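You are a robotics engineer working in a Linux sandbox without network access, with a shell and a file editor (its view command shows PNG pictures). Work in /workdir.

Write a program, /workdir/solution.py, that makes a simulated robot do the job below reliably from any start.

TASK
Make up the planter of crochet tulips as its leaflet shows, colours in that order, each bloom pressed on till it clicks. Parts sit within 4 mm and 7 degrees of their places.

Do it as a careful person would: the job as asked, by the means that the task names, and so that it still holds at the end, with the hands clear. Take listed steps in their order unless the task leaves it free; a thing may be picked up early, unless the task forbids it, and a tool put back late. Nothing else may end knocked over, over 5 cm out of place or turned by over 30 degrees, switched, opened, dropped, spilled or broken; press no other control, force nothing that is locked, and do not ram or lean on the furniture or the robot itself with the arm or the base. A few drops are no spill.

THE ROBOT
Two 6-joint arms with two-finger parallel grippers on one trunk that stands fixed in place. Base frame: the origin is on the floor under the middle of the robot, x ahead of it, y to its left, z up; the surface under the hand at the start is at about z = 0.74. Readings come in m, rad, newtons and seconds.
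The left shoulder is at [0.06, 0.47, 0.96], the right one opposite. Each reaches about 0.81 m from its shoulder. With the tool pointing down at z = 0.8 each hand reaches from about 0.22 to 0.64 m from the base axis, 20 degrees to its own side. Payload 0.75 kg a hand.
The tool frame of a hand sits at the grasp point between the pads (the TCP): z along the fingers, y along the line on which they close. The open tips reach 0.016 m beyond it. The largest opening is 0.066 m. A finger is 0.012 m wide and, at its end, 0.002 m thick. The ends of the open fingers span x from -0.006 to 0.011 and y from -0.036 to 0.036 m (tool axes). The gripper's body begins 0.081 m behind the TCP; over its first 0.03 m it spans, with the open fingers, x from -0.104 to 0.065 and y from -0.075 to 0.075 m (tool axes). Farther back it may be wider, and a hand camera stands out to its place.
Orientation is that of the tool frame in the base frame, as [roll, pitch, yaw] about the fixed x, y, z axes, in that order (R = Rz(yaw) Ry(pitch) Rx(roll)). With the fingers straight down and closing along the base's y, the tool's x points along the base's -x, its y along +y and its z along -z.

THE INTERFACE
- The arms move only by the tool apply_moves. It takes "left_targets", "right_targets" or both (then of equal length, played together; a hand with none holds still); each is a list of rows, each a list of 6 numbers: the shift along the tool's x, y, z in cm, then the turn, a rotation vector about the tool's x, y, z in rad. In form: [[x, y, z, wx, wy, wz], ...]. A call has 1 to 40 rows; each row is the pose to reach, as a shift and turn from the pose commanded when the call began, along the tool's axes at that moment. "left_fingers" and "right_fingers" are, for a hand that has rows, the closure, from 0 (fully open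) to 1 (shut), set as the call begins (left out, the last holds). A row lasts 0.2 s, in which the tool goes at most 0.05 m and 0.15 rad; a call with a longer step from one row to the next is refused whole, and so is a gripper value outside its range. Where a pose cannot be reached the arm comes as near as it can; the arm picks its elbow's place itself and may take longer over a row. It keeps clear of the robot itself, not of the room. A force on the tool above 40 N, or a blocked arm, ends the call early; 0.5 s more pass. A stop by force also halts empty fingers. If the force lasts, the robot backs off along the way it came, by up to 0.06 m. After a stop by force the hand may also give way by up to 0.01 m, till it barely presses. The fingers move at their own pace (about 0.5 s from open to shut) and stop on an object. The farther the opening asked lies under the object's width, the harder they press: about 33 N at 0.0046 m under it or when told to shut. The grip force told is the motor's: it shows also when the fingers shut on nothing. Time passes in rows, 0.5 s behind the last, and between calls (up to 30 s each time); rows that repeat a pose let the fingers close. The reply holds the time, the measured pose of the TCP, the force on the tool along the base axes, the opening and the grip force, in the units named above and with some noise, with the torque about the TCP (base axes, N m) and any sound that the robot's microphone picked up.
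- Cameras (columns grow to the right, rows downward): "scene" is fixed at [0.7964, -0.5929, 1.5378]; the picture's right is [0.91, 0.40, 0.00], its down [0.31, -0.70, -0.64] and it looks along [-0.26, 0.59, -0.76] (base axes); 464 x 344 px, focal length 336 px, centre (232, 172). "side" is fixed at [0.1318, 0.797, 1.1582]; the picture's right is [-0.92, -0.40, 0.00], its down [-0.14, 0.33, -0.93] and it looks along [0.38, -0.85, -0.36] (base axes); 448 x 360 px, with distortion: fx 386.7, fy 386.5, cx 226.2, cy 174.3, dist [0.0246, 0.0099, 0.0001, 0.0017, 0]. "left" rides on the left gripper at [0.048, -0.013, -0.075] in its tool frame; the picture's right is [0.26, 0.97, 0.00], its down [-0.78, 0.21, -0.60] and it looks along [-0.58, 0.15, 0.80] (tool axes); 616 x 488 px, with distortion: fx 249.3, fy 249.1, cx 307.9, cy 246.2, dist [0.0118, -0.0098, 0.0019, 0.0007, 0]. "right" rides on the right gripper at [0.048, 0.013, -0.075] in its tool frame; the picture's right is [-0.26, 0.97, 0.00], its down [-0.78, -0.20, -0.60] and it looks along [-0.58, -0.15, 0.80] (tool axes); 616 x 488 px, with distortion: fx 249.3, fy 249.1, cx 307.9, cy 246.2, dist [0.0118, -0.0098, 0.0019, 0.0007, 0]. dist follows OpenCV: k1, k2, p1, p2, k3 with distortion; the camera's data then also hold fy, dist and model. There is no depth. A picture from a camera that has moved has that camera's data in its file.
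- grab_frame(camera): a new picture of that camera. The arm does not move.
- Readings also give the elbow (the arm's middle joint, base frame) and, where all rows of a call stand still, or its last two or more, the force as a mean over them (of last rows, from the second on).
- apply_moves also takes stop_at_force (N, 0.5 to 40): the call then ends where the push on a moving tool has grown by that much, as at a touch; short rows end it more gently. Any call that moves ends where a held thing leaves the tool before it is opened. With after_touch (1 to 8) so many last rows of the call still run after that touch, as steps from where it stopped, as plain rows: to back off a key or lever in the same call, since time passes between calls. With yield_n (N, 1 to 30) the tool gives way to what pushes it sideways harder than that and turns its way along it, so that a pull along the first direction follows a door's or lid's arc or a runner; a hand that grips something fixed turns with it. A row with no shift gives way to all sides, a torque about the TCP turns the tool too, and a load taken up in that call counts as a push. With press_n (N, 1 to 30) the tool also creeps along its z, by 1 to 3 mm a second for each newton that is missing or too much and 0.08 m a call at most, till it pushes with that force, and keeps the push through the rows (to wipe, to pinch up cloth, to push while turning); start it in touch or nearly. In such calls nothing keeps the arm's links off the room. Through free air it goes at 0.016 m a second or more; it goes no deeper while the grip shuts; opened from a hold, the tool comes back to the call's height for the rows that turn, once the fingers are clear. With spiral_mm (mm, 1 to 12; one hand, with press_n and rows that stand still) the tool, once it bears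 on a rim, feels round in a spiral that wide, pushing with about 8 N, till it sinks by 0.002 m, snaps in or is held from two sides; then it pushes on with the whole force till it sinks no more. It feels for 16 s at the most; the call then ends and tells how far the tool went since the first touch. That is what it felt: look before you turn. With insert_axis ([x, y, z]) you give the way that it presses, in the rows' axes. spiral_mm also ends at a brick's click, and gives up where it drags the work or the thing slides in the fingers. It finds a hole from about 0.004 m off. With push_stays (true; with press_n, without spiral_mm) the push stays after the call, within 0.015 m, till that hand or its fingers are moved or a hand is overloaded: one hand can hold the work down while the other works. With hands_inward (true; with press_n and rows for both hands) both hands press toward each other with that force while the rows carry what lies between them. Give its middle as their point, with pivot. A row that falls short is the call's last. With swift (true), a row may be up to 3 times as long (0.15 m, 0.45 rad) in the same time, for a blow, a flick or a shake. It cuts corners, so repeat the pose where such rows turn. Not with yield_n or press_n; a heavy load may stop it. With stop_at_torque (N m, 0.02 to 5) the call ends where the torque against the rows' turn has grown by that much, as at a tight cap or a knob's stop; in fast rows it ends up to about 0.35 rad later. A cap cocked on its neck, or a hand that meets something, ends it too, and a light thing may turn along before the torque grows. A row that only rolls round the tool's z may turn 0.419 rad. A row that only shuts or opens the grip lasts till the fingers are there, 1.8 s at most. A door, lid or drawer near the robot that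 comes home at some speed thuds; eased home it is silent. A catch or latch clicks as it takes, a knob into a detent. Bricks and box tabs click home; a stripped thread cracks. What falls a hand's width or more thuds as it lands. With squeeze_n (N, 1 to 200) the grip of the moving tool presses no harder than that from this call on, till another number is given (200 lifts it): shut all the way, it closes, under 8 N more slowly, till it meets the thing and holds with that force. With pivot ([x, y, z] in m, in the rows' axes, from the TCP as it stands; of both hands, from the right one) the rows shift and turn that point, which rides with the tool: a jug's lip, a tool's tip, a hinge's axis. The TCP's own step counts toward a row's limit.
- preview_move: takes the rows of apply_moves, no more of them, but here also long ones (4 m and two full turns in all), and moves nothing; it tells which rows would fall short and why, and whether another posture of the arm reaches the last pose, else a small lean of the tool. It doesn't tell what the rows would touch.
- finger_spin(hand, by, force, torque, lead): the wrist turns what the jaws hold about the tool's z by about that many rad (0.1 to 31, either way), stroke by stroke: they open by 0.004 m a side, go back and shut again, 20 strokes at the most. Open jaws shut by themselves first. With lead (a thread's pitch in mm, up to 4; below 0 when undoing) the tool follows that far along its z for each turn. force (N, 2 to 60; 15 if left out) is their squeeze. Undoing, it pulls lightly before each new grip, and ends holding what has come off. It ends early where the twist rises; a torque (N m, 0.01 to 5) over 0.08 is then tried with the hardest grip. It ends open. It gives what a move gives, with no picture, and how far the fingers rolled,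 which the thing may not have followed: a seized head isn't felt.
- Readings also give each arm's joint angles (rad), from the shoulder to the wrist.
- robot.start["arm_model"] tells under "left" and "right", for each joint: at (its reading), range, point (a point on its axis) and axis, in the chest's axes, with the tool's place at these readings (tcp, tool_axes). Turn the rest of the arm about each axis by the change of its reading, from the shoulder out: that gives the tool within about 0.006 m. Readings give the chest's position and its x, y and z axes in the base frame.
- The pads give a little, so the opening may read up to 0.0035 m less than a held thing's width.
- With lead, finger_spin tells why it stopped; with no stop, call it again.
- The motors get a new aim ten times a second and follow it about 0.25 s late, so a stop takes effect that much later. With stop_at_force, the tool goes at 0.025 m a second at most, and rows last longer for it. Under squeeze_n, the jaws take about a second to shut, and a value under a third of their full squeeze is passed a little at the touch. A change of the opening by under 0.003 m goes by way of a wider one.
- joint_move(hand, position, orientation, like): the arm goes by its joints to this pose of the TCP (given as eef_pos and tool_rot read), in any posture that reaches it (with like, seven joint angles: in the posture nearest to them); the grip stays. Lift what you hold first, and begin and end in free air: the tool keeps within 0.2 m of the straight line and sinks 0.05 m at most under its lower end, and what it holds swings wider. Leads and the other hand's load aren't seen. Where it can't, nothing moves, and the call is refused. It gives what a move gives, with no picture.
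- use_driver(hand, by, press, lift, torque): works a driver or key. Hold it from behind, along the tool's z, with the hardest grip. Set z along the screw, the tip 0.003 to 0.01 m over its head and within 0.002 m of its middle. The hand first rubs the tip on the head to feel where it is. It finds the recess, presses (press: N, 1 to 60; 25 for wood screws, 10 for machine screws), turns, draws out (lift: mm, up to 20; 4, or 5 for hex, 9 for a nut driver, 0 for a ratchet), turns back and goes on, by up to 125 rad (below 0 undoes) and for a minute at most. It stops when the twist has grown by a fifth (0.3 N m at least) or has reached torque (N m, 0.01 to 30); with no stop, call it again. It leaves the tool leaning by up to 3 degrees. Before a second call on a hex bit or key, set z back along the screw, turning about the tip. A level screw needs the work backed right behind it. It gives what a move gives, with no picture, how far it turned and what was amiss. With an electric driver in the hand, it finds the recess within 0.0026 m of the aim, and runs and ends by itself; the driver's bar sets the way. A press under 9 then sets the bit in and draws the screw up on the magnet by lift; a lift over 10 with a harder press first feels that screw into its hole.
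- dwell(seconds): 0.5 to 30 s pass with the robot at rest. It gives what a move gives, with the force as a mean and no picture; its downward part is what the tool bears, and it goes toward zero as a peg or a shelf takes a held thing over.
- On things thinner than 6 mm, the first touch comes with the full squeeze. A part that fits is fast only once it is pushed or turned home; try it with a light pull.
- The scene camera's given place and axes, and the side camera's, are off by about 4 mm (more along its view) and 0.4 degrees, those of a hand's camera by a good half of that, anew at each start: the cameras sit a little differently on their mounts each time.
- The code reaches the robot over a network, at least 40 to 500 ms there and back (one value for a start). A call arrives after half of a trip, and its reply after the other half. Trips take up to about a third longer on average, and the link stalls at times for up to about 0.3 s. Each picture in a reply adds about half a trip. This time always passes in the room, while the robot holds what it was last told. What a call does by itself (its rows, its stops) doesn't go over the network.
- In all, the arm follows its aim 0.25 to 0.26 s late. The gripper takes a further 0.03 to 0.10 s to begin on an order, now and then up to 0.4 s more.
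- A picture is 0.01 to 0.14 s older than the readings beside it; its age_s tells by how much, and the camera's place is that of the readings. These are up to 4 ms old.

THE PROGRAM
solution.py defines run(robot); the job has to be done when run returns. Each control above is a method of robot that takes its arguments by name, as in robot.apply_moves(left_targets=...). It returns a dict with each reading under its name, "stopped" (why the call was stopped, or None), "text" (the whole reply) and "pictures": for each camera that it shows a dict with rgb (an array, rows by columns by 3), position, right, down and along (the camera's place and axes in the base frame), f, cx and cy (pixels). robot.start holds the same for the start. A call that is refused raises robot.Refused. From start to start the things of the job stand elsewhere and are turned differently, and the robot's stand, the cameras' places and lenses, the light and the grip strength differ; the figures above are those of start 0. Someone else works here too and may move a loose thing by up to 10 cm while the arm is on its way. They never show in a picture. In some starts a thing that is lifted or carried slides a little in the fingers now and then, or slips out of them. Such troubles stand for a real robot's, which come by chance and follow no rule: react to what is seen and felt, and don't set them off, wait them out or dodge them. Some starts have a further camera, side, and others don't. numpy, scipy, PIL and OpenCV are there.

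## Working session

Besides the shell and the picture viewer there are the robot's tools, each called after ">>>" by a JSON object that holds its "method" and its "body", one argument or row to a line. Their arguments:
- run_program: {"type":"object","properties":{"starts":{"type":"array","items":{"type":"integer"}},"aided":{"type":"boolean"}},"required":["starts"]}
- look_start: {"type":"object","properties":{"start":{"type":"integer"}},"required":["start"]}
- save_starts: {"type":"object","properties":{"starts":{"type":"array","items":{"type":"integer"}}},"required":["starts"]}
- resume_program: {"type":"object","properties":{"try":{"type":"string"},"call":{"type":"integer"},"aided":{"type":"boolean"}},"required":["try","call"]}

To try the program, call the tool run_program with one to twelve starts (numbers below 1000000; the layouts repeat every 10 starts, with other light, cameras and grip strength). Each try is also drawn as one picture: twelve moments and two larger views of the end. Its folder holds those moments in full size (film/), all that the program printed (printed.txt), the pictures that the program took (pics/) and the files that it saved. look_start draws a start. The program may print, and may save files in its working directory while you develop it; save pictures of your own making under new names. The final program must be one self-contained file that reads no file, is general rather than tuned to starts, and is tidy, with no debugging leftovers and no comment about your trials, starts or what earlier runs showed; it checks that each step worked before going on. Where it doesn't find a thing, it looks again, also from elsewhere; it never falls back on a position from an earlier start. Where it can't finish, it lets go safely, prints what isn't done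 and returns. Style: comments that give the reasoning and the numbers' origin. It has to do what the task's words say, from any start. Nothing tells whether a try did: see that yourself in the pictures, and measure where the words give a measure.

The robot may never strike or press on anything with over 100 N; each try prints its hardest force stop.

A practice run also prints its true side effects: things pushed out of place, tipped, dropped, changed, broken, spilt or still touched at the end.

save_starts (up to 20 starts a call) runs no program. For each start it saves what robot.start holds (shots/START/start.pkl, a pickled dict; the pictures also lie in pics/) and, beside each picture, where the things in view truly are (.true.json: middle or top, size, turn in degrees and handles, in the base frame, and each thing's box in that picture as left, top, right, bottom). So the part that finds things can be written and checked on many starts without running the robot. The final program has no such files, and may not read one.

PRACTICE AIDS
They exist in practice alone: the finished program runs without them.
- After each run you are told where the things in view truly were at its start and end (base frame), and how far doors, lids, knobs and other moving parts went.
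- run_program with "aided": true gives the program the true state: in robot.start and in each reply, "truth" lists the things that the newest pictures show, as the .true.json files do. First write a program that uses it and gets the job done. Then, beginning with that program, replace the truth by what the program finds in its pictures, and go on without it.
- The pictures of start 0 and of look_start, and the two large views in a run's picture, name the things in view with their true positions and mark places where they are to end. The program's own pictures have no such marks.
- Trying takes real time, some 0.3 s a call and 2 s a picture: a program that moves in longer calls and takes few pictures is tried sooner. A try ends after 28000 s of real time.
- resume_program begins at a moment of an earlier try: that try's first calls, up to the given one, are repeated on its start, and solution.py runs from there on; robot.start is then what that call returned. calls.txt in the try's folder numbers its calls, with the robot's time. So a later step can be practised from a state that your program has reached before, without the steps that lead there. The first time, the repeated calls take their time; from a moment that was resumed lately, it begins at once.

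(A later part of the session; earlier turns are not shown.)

```bash
cd /workdir; wc -l src/*.py; grep -n "fallen_holds" src/*.py
```

```text
   286 src/10_kinematics.py
    44 src/15_colours.py
   139 src/17_shapes.py
   225 src/20_calibration.py
   262 src/30_arm.py
   148 src/40_fitting.py
   185 src/42_kinds.py
   131 src/45_finding.py
   269 src/50_planning.py
   196 src/60_bench.py
   219 src/70_handling.py
   242 src/80_job.py
   128 src/85_run.py
  2474 total
src/42_kinds.py:48:    fallen_holds: list = ()  # further ones for a part that has fallen over
src/80_job.py:200:        holds = [*kind.holds, *kind.fallen_holds * (part.pose.R[2, 2] < 0.9)]
```

```bash
cd /workdir; cat src/42_kinds.py src/80_job.py
```

```text
# ----------------------------------------------------------------------------
# The kinds of parts: how they may lie, be held and be fitted
# ----------------------------------------------------------------------------

PINCH = np.array([2, 0, 7]) * MM  # the middle of the fingers' pads, in the tool frame
FINGERTIP = np.array([-1, 0, 14.7]) * MM  # and a spot near their corner, for a stem that lies on the table
UPRIGHT = standing(0, 0, z=0)


@dataclass
class Hold:
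    tool: Pose  # in the part's frame
    width: float  # what the opening reads
    dislike: float = 0.0
    fits: bool = True  # false if it serves only to move the part about on the table

    @property
    def tilt(self):
        return round(np.arccos(-self.tool.R[2, 2]) / DEG)

    def opening(self, spare):
        return min(self.width + spare, FULL_OPENING)


def pinch(point_mm, width_mm, tilt, heading=0, bank=0, spot=PINCH, **options):
    """The hold of a part's point at a spot of the fingers, with the tool leaning so (degrees) and banked about the part's x."""
    R = about(0, bank * DEG) @ leaning(heading * DEG, tilt * DEG)
    return Hold(Pose(np.multiply(point_mm, MM) - R @ spot, R), width_mm * MM, **options)


def lying(shape, middle_mm, down=(1, 0, 0)):
    """The pose in which a shape lies on the face that is met going down from its centre of mass."""
    faces = ConvexHull(shape.corners).equations
    closing = np.maximum(faces[:, :3] @ down, 1e-9)
    face = faces[np.argmin(-(faces @ [0, 0, middle_mm * MM, 1]) / closing)]
    return Pose(-face[3] * UP, swing(face[:3], -UP))


@dataclass(eq=False)
class Kind:
    name: str
    shape: Solid
    turns: int  # in how many turns about its z it looks the same (24 stands for round)
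    rests: list  # its poses on the table, the usual one first
    holds: list = ()
    fallen_holds: list = ()  # further ones for a part that has fallen over
    seat: float = 0.0  # height of its foot over the origin of what takes it
    depth: float = 0.0  # how far it slides from the first touch to the seat
    gap: float = 14 * MM  # it is measured so far above its opening: clear of it, yet close to it in the pictures
    force: float = 0.0  # the push (N) that seats it
    clicks: bool = False
    tips: np.ndarray = field(default_factory=lambda: np.zeros((1, 3)))  # the points that must hit the opening
    aim: float = 0.5 * MM  # and how well: a third of their play
    lift: float = 30 * MM  # how far it is lifted straight up when it is picked
    approach: tuple = (50 * MM, 10 * MM)  # the open hand comes from so far above and behind
    resting_cost: float = 2.5  # a rest on the table is worth avoiding as much as a strained posture

    @property
    def round(self):
        return self.turns > 2

    def turned(self, pose):
        """All poses in which the part looks as it does in pose; for a lying one, the first has y level."""
        up = pose.R[..., 2, :]
        first = np.arctan2(up[..., 1], up[..., 0]) * self.round * (np.abs(up[..., 2]) < 0.9)
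        angles = first[..., None] + 2 * np.pi * np.arange(self.turns) / self.turns
        return Pose(pose.p[..., None, :], pose.R[..., None, :, :]) @ standing(0, 0, angles, 0)

    def like(self, pose, model):
        """The pose that looks like pose and is nearest to model."""
        if self.round:
            return Pose(pose.p, swing(model.R[:, 2], pose.R[:, 2]) @ model.R)
        poses = self.turned(pose)
        return poses[np.argmax(poses.R[:, :, 0] @ model.R[:, 0])]


# Seats and depths: the planter's floor is 8 mm thick and its rim 46 mm high; the
# pad's holes are 36.5 mm deep; a stem is 135 mm long, the last 12 mm being its pin.
# The pad is pinched by its top 13 mm, which stay above the rim. The fingers must
# lean by 40 degrees or more to keep the hand off a stem that rises above them.
# A part that has fallen over is taken with any tilt; below 0, the camera is on the other side.
FALLEN_TILTS = (75, 90, -90, -105, -120, -135)
PLANTER_KIND = Kind("planter", PLANTER, 2, [UPRIGHT],
                    [pinch((along, wall, 38), 7.8, tilt, heading, dislike=(along / 45) ** 2)
                     for along in range(-100, 101, 20) for wall in (-34.6, 34.6)
                     for tilt in (15, 30, 40) for heading in (0, 180)], lift=0)
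RACK_KIND = Kind("rack", RACK, 2, [UPRIGHT])
PAD_KIND = Kind("pad", PAD, 2, [UPRIGHT],
                [pinch((along, 0, height), 57.8, tilt, dislike=(along / 30) ** 2) for along in range(20, -81, -20)
                 for height, tilt in ((49.5, 10), (50.5, 25), (51, 36), (51, 45))],
                seat=8 * MM, depth=38 * MM, gap=60 * MM,  # nearer, it would hide the planter
                force=6, tips=np.array([(-140, 0, 0), (140, 0, 0)]) * MM, aim=0.9 * MM)
STEM_KIND = Kind("stem", STEM, 24, [UPRIGHT.shifted(6 * MM * UP), lying(STEM, 60)],
                 [pinch((0, 0, height), 5.6, tilt, dislike=(height - 54) / 40 + max(tilt - 45, 0) / 25)
                  for height in (54, 70) for tilt in (38, 45, 53, 62)],
                 [pinch((0, 0, 68), 5.6, tilt, spot=FINGERTIP, fits=0 < tilt < 75) for tilt in (45, 55, 65) + FALLEN_TILTS],
                 seat=16 * MM, depth=36.5 * MM, force=5, lift=45 * MM, approach=(10 * MM, 45 * MM), resting_cost=12)
# A leaf pair's sleeve can be pinched only with the blades between the jaws. One that
# faces the wrong way for that is first moved by a blade, which slopes by 22 degrees.
LEAVES_KIND = Kind("leaf pair", LEAVES, 2, [UPRIGHT, lying(LEAVES, 24)],
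                   [pinch((0, 0, 17), 17.5, tilt, 90) for tilt in (10, 25, 36, 40, 45, 52)]
                   + [pinch((0, 0, 17), 17.5, tilt, 90 + askew, dislike=1) for tilt in (45, 52) for askew in (-12, 12)]
                   + [pinch((near, 17.5, 46), 2.5, tilt, heading, -22, dislike=0.5, fits=False)
                      for tilt in (45, 55, 65, 72) for heading, near in ((0, -2.5), (180, 2.5))],
                   [pinch((near * np.sign(tilt), 17.5, 46), 2.5, tilt, heading, -22, dislike=0.5, fits=False)
                    for tilt in FALLEN_TILTS[1:] for heading, near in ((0, -2.5), (180, 2.5))],
                   seat=36.5 * MM, depth=98.5 * MM, force=4, aim=0.8 * MM, approach=(50 * MM, 25 * MM))
TOADSTOOL_KIND = Kind("toadstool", TOADSTOOL, 24, [UPRIGHT, lying(TOADSTOOL, 40), lying(TOADSTOOL, 40, UP)],
                      [pinch((0, 0, 44), 32.5, tilt, dislike=abs(tilt - 45) / 100)
                       for tilt in (10, 25, 35, 45, 55, 65)],
                      [pinch((0, 0, 44), 32.5, tilt, dislike=0.3, fits=False) for tilt in FALLEN_TILTS + (-150,)],
                      seat=32.5 * MM, depth=20 * MM, force=5, resting_cost=5)
BLOOM_KINDS = {colour: Kind(colour + " bloom", shape, 24, [UPRIGHT, lying(shape, 20), lying(shape, 20, UP)],
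                            [pinch((0, 0, 24), 33, tilt, dislike=abs(tilt - 35) / 100)
                             for tilt in (10, 25, 35, 45, 52)]
                            + [pinch((0, 0, 28), 33, tilt, heading, dislike=0.3) for tilt in (56, 62) for heading in (0, 7.5)],
                            [pinch((0, 0, 22), 33, tilt, dislike=0.3, fits=False) for tilt in FALLEN_TILTS]
                            + [pinch((0, 0, 20), 39.5, 0, bank=bank, dislike=1, fits=False) for bank in (-90, 90)],  # end to end
                            seat=123 * MM, depth=12 * MM, force=14, clicks=True, aim=0.7 * MM)
               for colour, shape in BLOOMS.items()}


def leftward(pose):
    """The planter or the pad turned end for end if need be, so that its first hole is on the robot's left."""
    return pose @ standing(0, 0, np.pi * (pose.R[..., 1, 0] < 0), 0)


@dataclass(eq=False)
class Part:
    kind: Kind
    pose: Pose = None  # where it was last seen
    lost: bool = True
    fitted: bool = False

    @property
    def skin(self):
        return self.pose.place(self.kind.shape.skin)

    def met(self, eye, rays, swell=0.0):
        """How far along each ray from eye the part is met (inf if it is missed)."""
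        shape, eye, rays = self.kind.shape, self.pose.local(eye), rays @ self.pose.R
        met, to_middle = np.full(len(rays), np.inf), shape.middle - eye
        near = to_middle @ to_middle - (rays @ to_middle) ** 2 < (shape.radius + swell) ** 2
        if near.any():
            met[near] = shape.entries(eye, rays[near], swell).min(1)
        return met


@dataclass(eq=False)
class Slot:
    """A place in the finished planter: on the part in the slot below, shifted by offset."""
    kind: Kind
    below: object = None
    offset: tuple = (0, 0, 0)
    part: Part = None
    tries: int = 0  # to put a part in
    corrections: int = 0  # of a part that was in
    clicked: bool = False
    done: bool = False  # its part has been seen to sit well

    @property
    def settled(self):
        """Whether it is done, or as good as three corrections could make it."""
        return self.done or self.part is not None and self.corrections >= 3

    def over(self, pose):
        return pose @ standing(*self.offset[:2], z=self.kind.seat + self.offset[2])

    @property
    def depth(self):
        return self.kind.depth - self.offset[2]

    @property
    def hover(self):
        return self.depth + self.kind.gap

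    @property
    def pose(self):
        return self.over(self.below.part.pose)

    def planned(self, site):
        """Its pose with the planter at site."""
        return self.over(self.below.planned(site)) if self.below else site


# ----------------------------------------------------------------------------
# Deciding which part goes where next
# ----------------------------------------------------------------------------

CORRIDOR = 45 * MM  # beside the dragged planter, for the hand on its wall
SPINE = np.outer(np.linspace(-130, 130, 9), [1, 0, 0]) * MM  # the planter lies within PLANTER_RADIUS of these
PLANTER_RADIUS = 43 * MM


def drag_paths(start, sites, bend, count=13):
    """Poses on the ways from start to sites. The larger bend is, the later they go sideways."""
    share = np.linspace(0, 1, count)
    shift, turned = sites.p - start.p, wrap(yaw_of(sites) - yaw_of(start), np.pi)
    return standing(start.p[0] + np.multiply.outer(shift[..., 0], share),
                    start.p[1] + np.multiply.outer(shift[..., 1], share ** bend),
                    yaw_of(start) + np.multiply.outer(turned, share))


def swept(part, paths):
    """Whether the planter, dragged along each of these paths, would come too close to a part."""
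    gaps = level_gaps(part.skin, paths.place(SPINE)).min(-1)
    return gaps.min(-1) < np.minimum(PLANTER_RADIUS + CORRIDOR, gaps[..., 0] - 4 * MM)


class Planner(Worker):
    def __init__(self, robot):
        super().__init__(robot)
        self.root = Slot(PLANTER_KIND, part=self.planter)
        self.steps = []  # the leaflet's steps, each a list of slots
        self.decided = False  # whether the planter's site is chosen
        self.path = None  # along which the planter is still to be dragged

    def lay_out(self, colours):
        """The leaflet's steps: pad, stems, leaves, blooms in these colours from the left, toadstool."""
        pad = Slot(PAD_KIND, self.root)
        stems = [Slot(STEM_KIND, pad, (*hole[:2], rise)) for hole, rise in zip(HOLES, STEM_RISES)]
        self.steps = [[pad], stems, [Slot(LEAVES_KIND, stem, (0, 0, -stem.offset[2])) for stem in stems],
                      [Slot(BLOOM_KINDS[colour], stem) for colour, stem in zip(colours, stems)],
                      [Slot(TOADSTOOL_KIND, pad, (*HOLES[5, :2], 0))]]

    @property
    def slots(self):
        return [slot for step in self.steps for slot in step]

    @property
    def site(self):
        """Where the planter is to be filled, with its first hole on the robot's left."""
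        if self.pad.fitted:
            return self.pad.pose @ standing(0, 0, z=-PAD_KIND.seat)
        return leftward(self.path[-1] if self.path else self.planter.pose)

    def loose(self, kind=None):
        return [part for part in self.placed([self.planter, self.rack])
                if not part.fitted and kind in (None, part.kind)]

    def movable(self):
        """The loose parts that can stand about on the table."""
        return [part for part in self.loose() if part.kind is not STEM_KIND]

    def finished(self, site):
        """Points on the finished planter."""
        return np.vstack([slot.planned(site).place(slot.kind.shape.skin) for slot in [self.root] + self.slots])

    def spaces(self, without=(), extra=()):
        """Each arm's space, with the other arm parked."""
        return [self.space(arm, without, [arm.other.parked], extra) for arm in self.arms]

    def picking_costs(self, parts, planter):
        """How hard it is to take each part with these points for the planter, and no loose part in the way."""
        spaces = self.spaces([part for part in self.parts if part is not self.rack], [planter])
        return np.array([min(Stop(space, part.kind, part.pose[None], part.kind.holds).cheapest() for space in spaces)
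                         for part in parts])

    def choose_site(self):
        """Find the place for the planter at which the job is easiest, and the way there.

        Where it stands, an arm seldom reaches both a part and that part's hole.
        """
        start, parts = self.planter.pose, self.movable()
        x, y, turned = np.mgrid[0.3:0.62:0.02, -0.16:0.2:0.02, -45:46:15].reshape(3, -1)
        turned = np.r_[0, turned] * DEG
        sites = leftward(standing(np.r_[start.p[0], x], np.r_[start.p[1], y], yaw_of(start) + turned))
        fixed = np.vstack([self.clutter.skin, self.rack.skin])
        rest = np.array([part.kind.resting_cost for part in parts])
        bends, costs, before = (1, 3, 8), [], self.picking_costs(parts, self.planter.skin)
        for bend in bends:
            paths = drag_paths(start, sites, bend)
            gaps = level_gaps(fixed, paths.place(SPINE)).min(-1) - PLANTER_RADIUS
            free = gaps.min(1) > np.minimum(15 * MM, gaps[:, 0] - 2 * MM)
            cost = np.where(free, 0.1 * bend + 2 * np.clip(1 - gaps[:, -1] / (50 * MM), 0, 1), np.inf)
            for part, price in zip(parts, np.where(np.isfinite(before), rest, 30)):
                cost[free] += price * swept(part, paths[free])
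            costs.append(cost)
        cost = np.min(costs, axis=0) + 8 * length(sites.p - start.p) + 4 * np.abs(turned)
        cost[1:] += 2  # for dragging it at all
        free = np.flatnonzero(np.isfinite(cost))
        for slot in self.slots:
            cost[free] += self.fitting_cost(slot, sites[free])
        # What it costs to take the parts past the planter is slow to work out, so only the best sites get it.
        least, known = self.picking_costs(parts, np.zeros((0, 3))).clip(max=30), set()
        while cost.argmin() not in known:
            best = cost.argmin()
            known.add(best)
            if len(known) > 25:
                cost[np.setdiff1d(free, list(known))] = np.inf
            early = np.minimum(before, self.picking_costs(parts, sites[best].place(PLANTER.skin))) + rest
            cost[best] += (np.minimum(self.picking_costs(parts, self.finished(sites[best])), early).clip(max=30) - least).sum()
        best, self.decided = cost.argmin(), True
        self.path = drag_paths(start, sites[best], bends[np.argmin(costs, axis=0)[best]]) if best else None

    def fitting_cost(self, slot, sites):
        """The arms' strain in filling a slot with the planter at each site, with a rest on the way if need be."""
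        kind, costs = slot.kind, []
        holds = [hold for hold in kind.holds if hold.fits and hold.tilt == 45 and (kind is PAD_KIND or hold.dislike < 0.3)]
        dislike = np.array([hold.dislike for hold in holds])
        for space in self.spaces():
            goal = Stop(space, kind, slot.planned(sites), holds, slot.hover).strain + dislike
            if kind is TOADSTOOL_KIND:  # the flowers beside it leave room only for a hand that comes from across
                goal = goal[:, [5, 6, 7, 17, 18, 19]]
            starts = Stop(space, kind, stacked([part.pose for part in self.parts if part.kind is kind]), holds).strain.min(1)
            costs.append((goal.min(1) + np.minimum(starts.min(0), kind.resting_cost)).min(1))
        return np.minimum(np.min(costs, axis=0), 30)

    def in_the_way(self):
        """The parts that the planter would run into, or that its flowers would put out of reach."""
        parts = [part for part in self.movable() if part is not self.pad]
        now, later = (self.picking_costs(parts, skin) for skin in (self.planter.skin, self.finished(self.site)))
        shut_in = [part for part, cost, then in zip(parts, now, later) if cost + part.kind.resting_cost < then]
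        return [part for part in self.movable() if part in shut_in or self.path and swept(part, self.path)]

    def plan_drag(self):
        """The move that takes the planter farthest along its path, and that stretch of the path."""
        start, holds, spaces = self.planter.pose, PLANTER_KIND.holds, self.spaces([self.planter])
        path = self.path[min(length(self.path.p - start.p).argmin(), len(self.path.p) - 3):]
        share = np.linspace(0, 1, len(path.p))
        # The way begins where the planter truly is, and joins the planned one at its end.
        first = PLANTER_KIND.like(start, path[0])
        path = standing(*(path.p + np.outer(1 - share, first.p - path[0].p)).T[:2],
                        yaw_of(path) + (1 - share) * wrap(yaw_of(first) - yaw_of(path[0])))
        starts, ends = ([Stop(space, PLANTER_KIND, poses, holds, rise) for space in spaces]
                        for poses, rise in ((path[:1], None), (path[2:], 0)))
        for stop in starts + ends:
            stop.cost[:, 1] = np.inf  # it can't be turned end for end
        while True:
            move = first_move(starts, ends, goal_cost=6 * (1 - share[2:]) + 2 * (share[2:] < 1))
            if not move.arm:
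                raise Trouble("no hand can drag the planter")
            stretch, side = path[:length(path.p - move.target.p).argmin() + 1], self.arms.index(move.arm)
            q = move.arm.chain.solve(stretch @ move.hold.tool)
            free = (spaces[side].room(q, move.hold.width) > 5 * MM) & np.isfinite(move.arm.chain.strain(q))
            if free.all():
                return move, stretch
            ends[side].cost[max(free.argmin() - 2, 0):, :, holds.index(move.hold)] = np.inf

    def resting_places(self, part):
        """Free places on the table for a part, and what speaks against each."""
        kind, random = part.kind, np.random.default_rng(0)
        upright = part.pose.R[2, 2] > 0.9
        # A toadstool stands only on its point, and a stem not at all; all else is best left standing.
        rests = kind.rests[1:2] if kind in (TOADSTOOL_KIND, STEM_KIND) else kind.rests[:1 if upright else 2]
        x, y, yaw = random.uniform((0.2, -0.42, 0), (0.66, 0.6, 2 * np.pi), (1500 if kind.round else 6000, 3)).T
        places = standing(x, y, yaw) @ stacked(rests)[random.integers(len(rests), size=len(x))]
        things = [self.clutter.skin] + [other.skin for other in self.placed([part])]
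        for other in self.loose():  # the hand comes to a far part low over the table
            way = min((arm.chain.shoulder - other.pose.p for arm in self.arms), key=length) * [1, 1, 0]
            if other is not part and length(way) > 0.55:
                things.append(other.pose.p + np.outer(np.linspace(0, length(way) - 0.55, 20), unit(way)))
        skin = kind.shape.skin
        footprints = places.place(np.vstack([skin[random.choice(len(skin), 60)], kind.shape.corners[::7]]))
        gaps = level_gaps(np.vstack(things), footprints).min(1)
        if self.path:
            spines = self.path.place(SPINE).reshape(-1, 3)
            gaps = np.minimum(gaps, level_gaps(spines, footprints, 0.2).min(1) - PLANTER_RADIUS - CORRIDOR)
        free = gaps > 12 * MM
        cost = kind.resting_cost + 2 * np.clip(1 - gaps / (60 * MM), 0, 1) ** 2 + 2 * length(places.p - part.pose.p)
        best = np.flatnonzero(free)[np.argsort(cost[free])][:700 if kind.round else 2500]
        return places[best], cost[best]

    def plan(self, parts, slot):
        """The best first move toward filling a slot with one of these parts, and that part."""
        for rests in (False, True):
            move, part = min([(self.plan_part(part, slot, rests), part) for part in parts], key=lambda pair: pair[0].cost)
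            if move.cost < 2 * slot.kind.resting_cost:
                break
        return move, part

    def plan_aside(self, parts):
        """The best move that takes one of these parts to a place where it can wait, and that part."""
        moves = [(self.plan_part(part, self.open_slots(part.kind)[0], True, early=True), part) for part in parts]
        return min(moves, key=lambda pair: pair[0].cost)

    def plan_part(self, part, slot, rests, early=False):
        """The first move toward a slot, with rests on the table if allowed.

        A part that is moved early must rest, and at a place where it can be had when its turn has come.
        """
        kind = part.kind
        holds = [*kind.holds, *kind.fallen_holds * (part.pose.R[2, 2] < 0.9)]
        now = later = self.spaces([part])
        if early:
            planter = self.site.place(PLANTER.skin) if part is self.pad else self.finished(self.site)
            later = self.spaces([part, self.planter, self.pad], [planter])
        holder = next((arm for arm in self.arms if arm.held is part), None)
        if holder:
            holds.append(Hold(holder.grip.inverse(), holder.hold.width, fits=holder.hold.fits))
        seat = slot.planned(self.site) if early else slot.pose
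        starts = [Stop(space, kind, part.pose[None], holds) for space in now]
        goals = [Stop(space, kind, seat[None], holds, slot.hover) for space in now]
        for start, goal in zip(starts, goals):
            goal.cost[..., [not hold.fits for hold in holds]] = np.inf
            if early:
                goal.checked = set(np.ndindex(goal.cost.shape))
            if holder:
                start.cost[:], start.checked = np.inf, {(0, 0, len(holds) - 1)}
                start.cost[0, 0, -1] = 0 if start.arm is holder else np.inf
        places, cost = self.resting_places(part) if rests else (None, [])
        if not len(cost):
            return Move() if early else first_move(starts, goals)
        puts = [Stop(space, kind, places, holds, SETTING_RISE) for space in now]
        picks = [Stop(space, kind, places, holds) for space in later]
        for pick in picks:
            pick.cost[..., len(holds) - bool(holder):] = np.inf
        return first_move(starts, goals, 0.0, puts, picks, cost, direct=not early)

    def plan_adjusting(self, part):
        holds = [hold for hold in part.kind.holds if hold.fits]
        stops = [Stop(space, part.kind, part.pose[None], holds) for space in self.spaces([part])]
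        move = first_move(stops, stops)
        if not move.arm:
            raise Trouble(f"no hand can get at the {part.kind.name}")
        return move

    def open_slots(self, kind):
        """A kind's empty slots, in an order that keeps the filled ones out of the hand's way."""
        slots = [slot for slot in self.slots if slot.kind is kind and not slot.part]
        shoulder, site = self.arms[int(self.rack.pose.p[1] < 0)].chain.shoulder, self.site
        if kind is LEAVES_KIND:  # the far row first, since the hand comes from across
            ahead = site.R[:, 1] * np.sign(site.R[:, 1] @ (site.p - shoulder))
            return sorted(slots, key=lambda slot: -round(ahead @ (slot.planned(site).p - site.p) / (8 * MM)))
        return sorted(slots, key=lambda slot: -length(slot.planned(site).p - shoulder))
```

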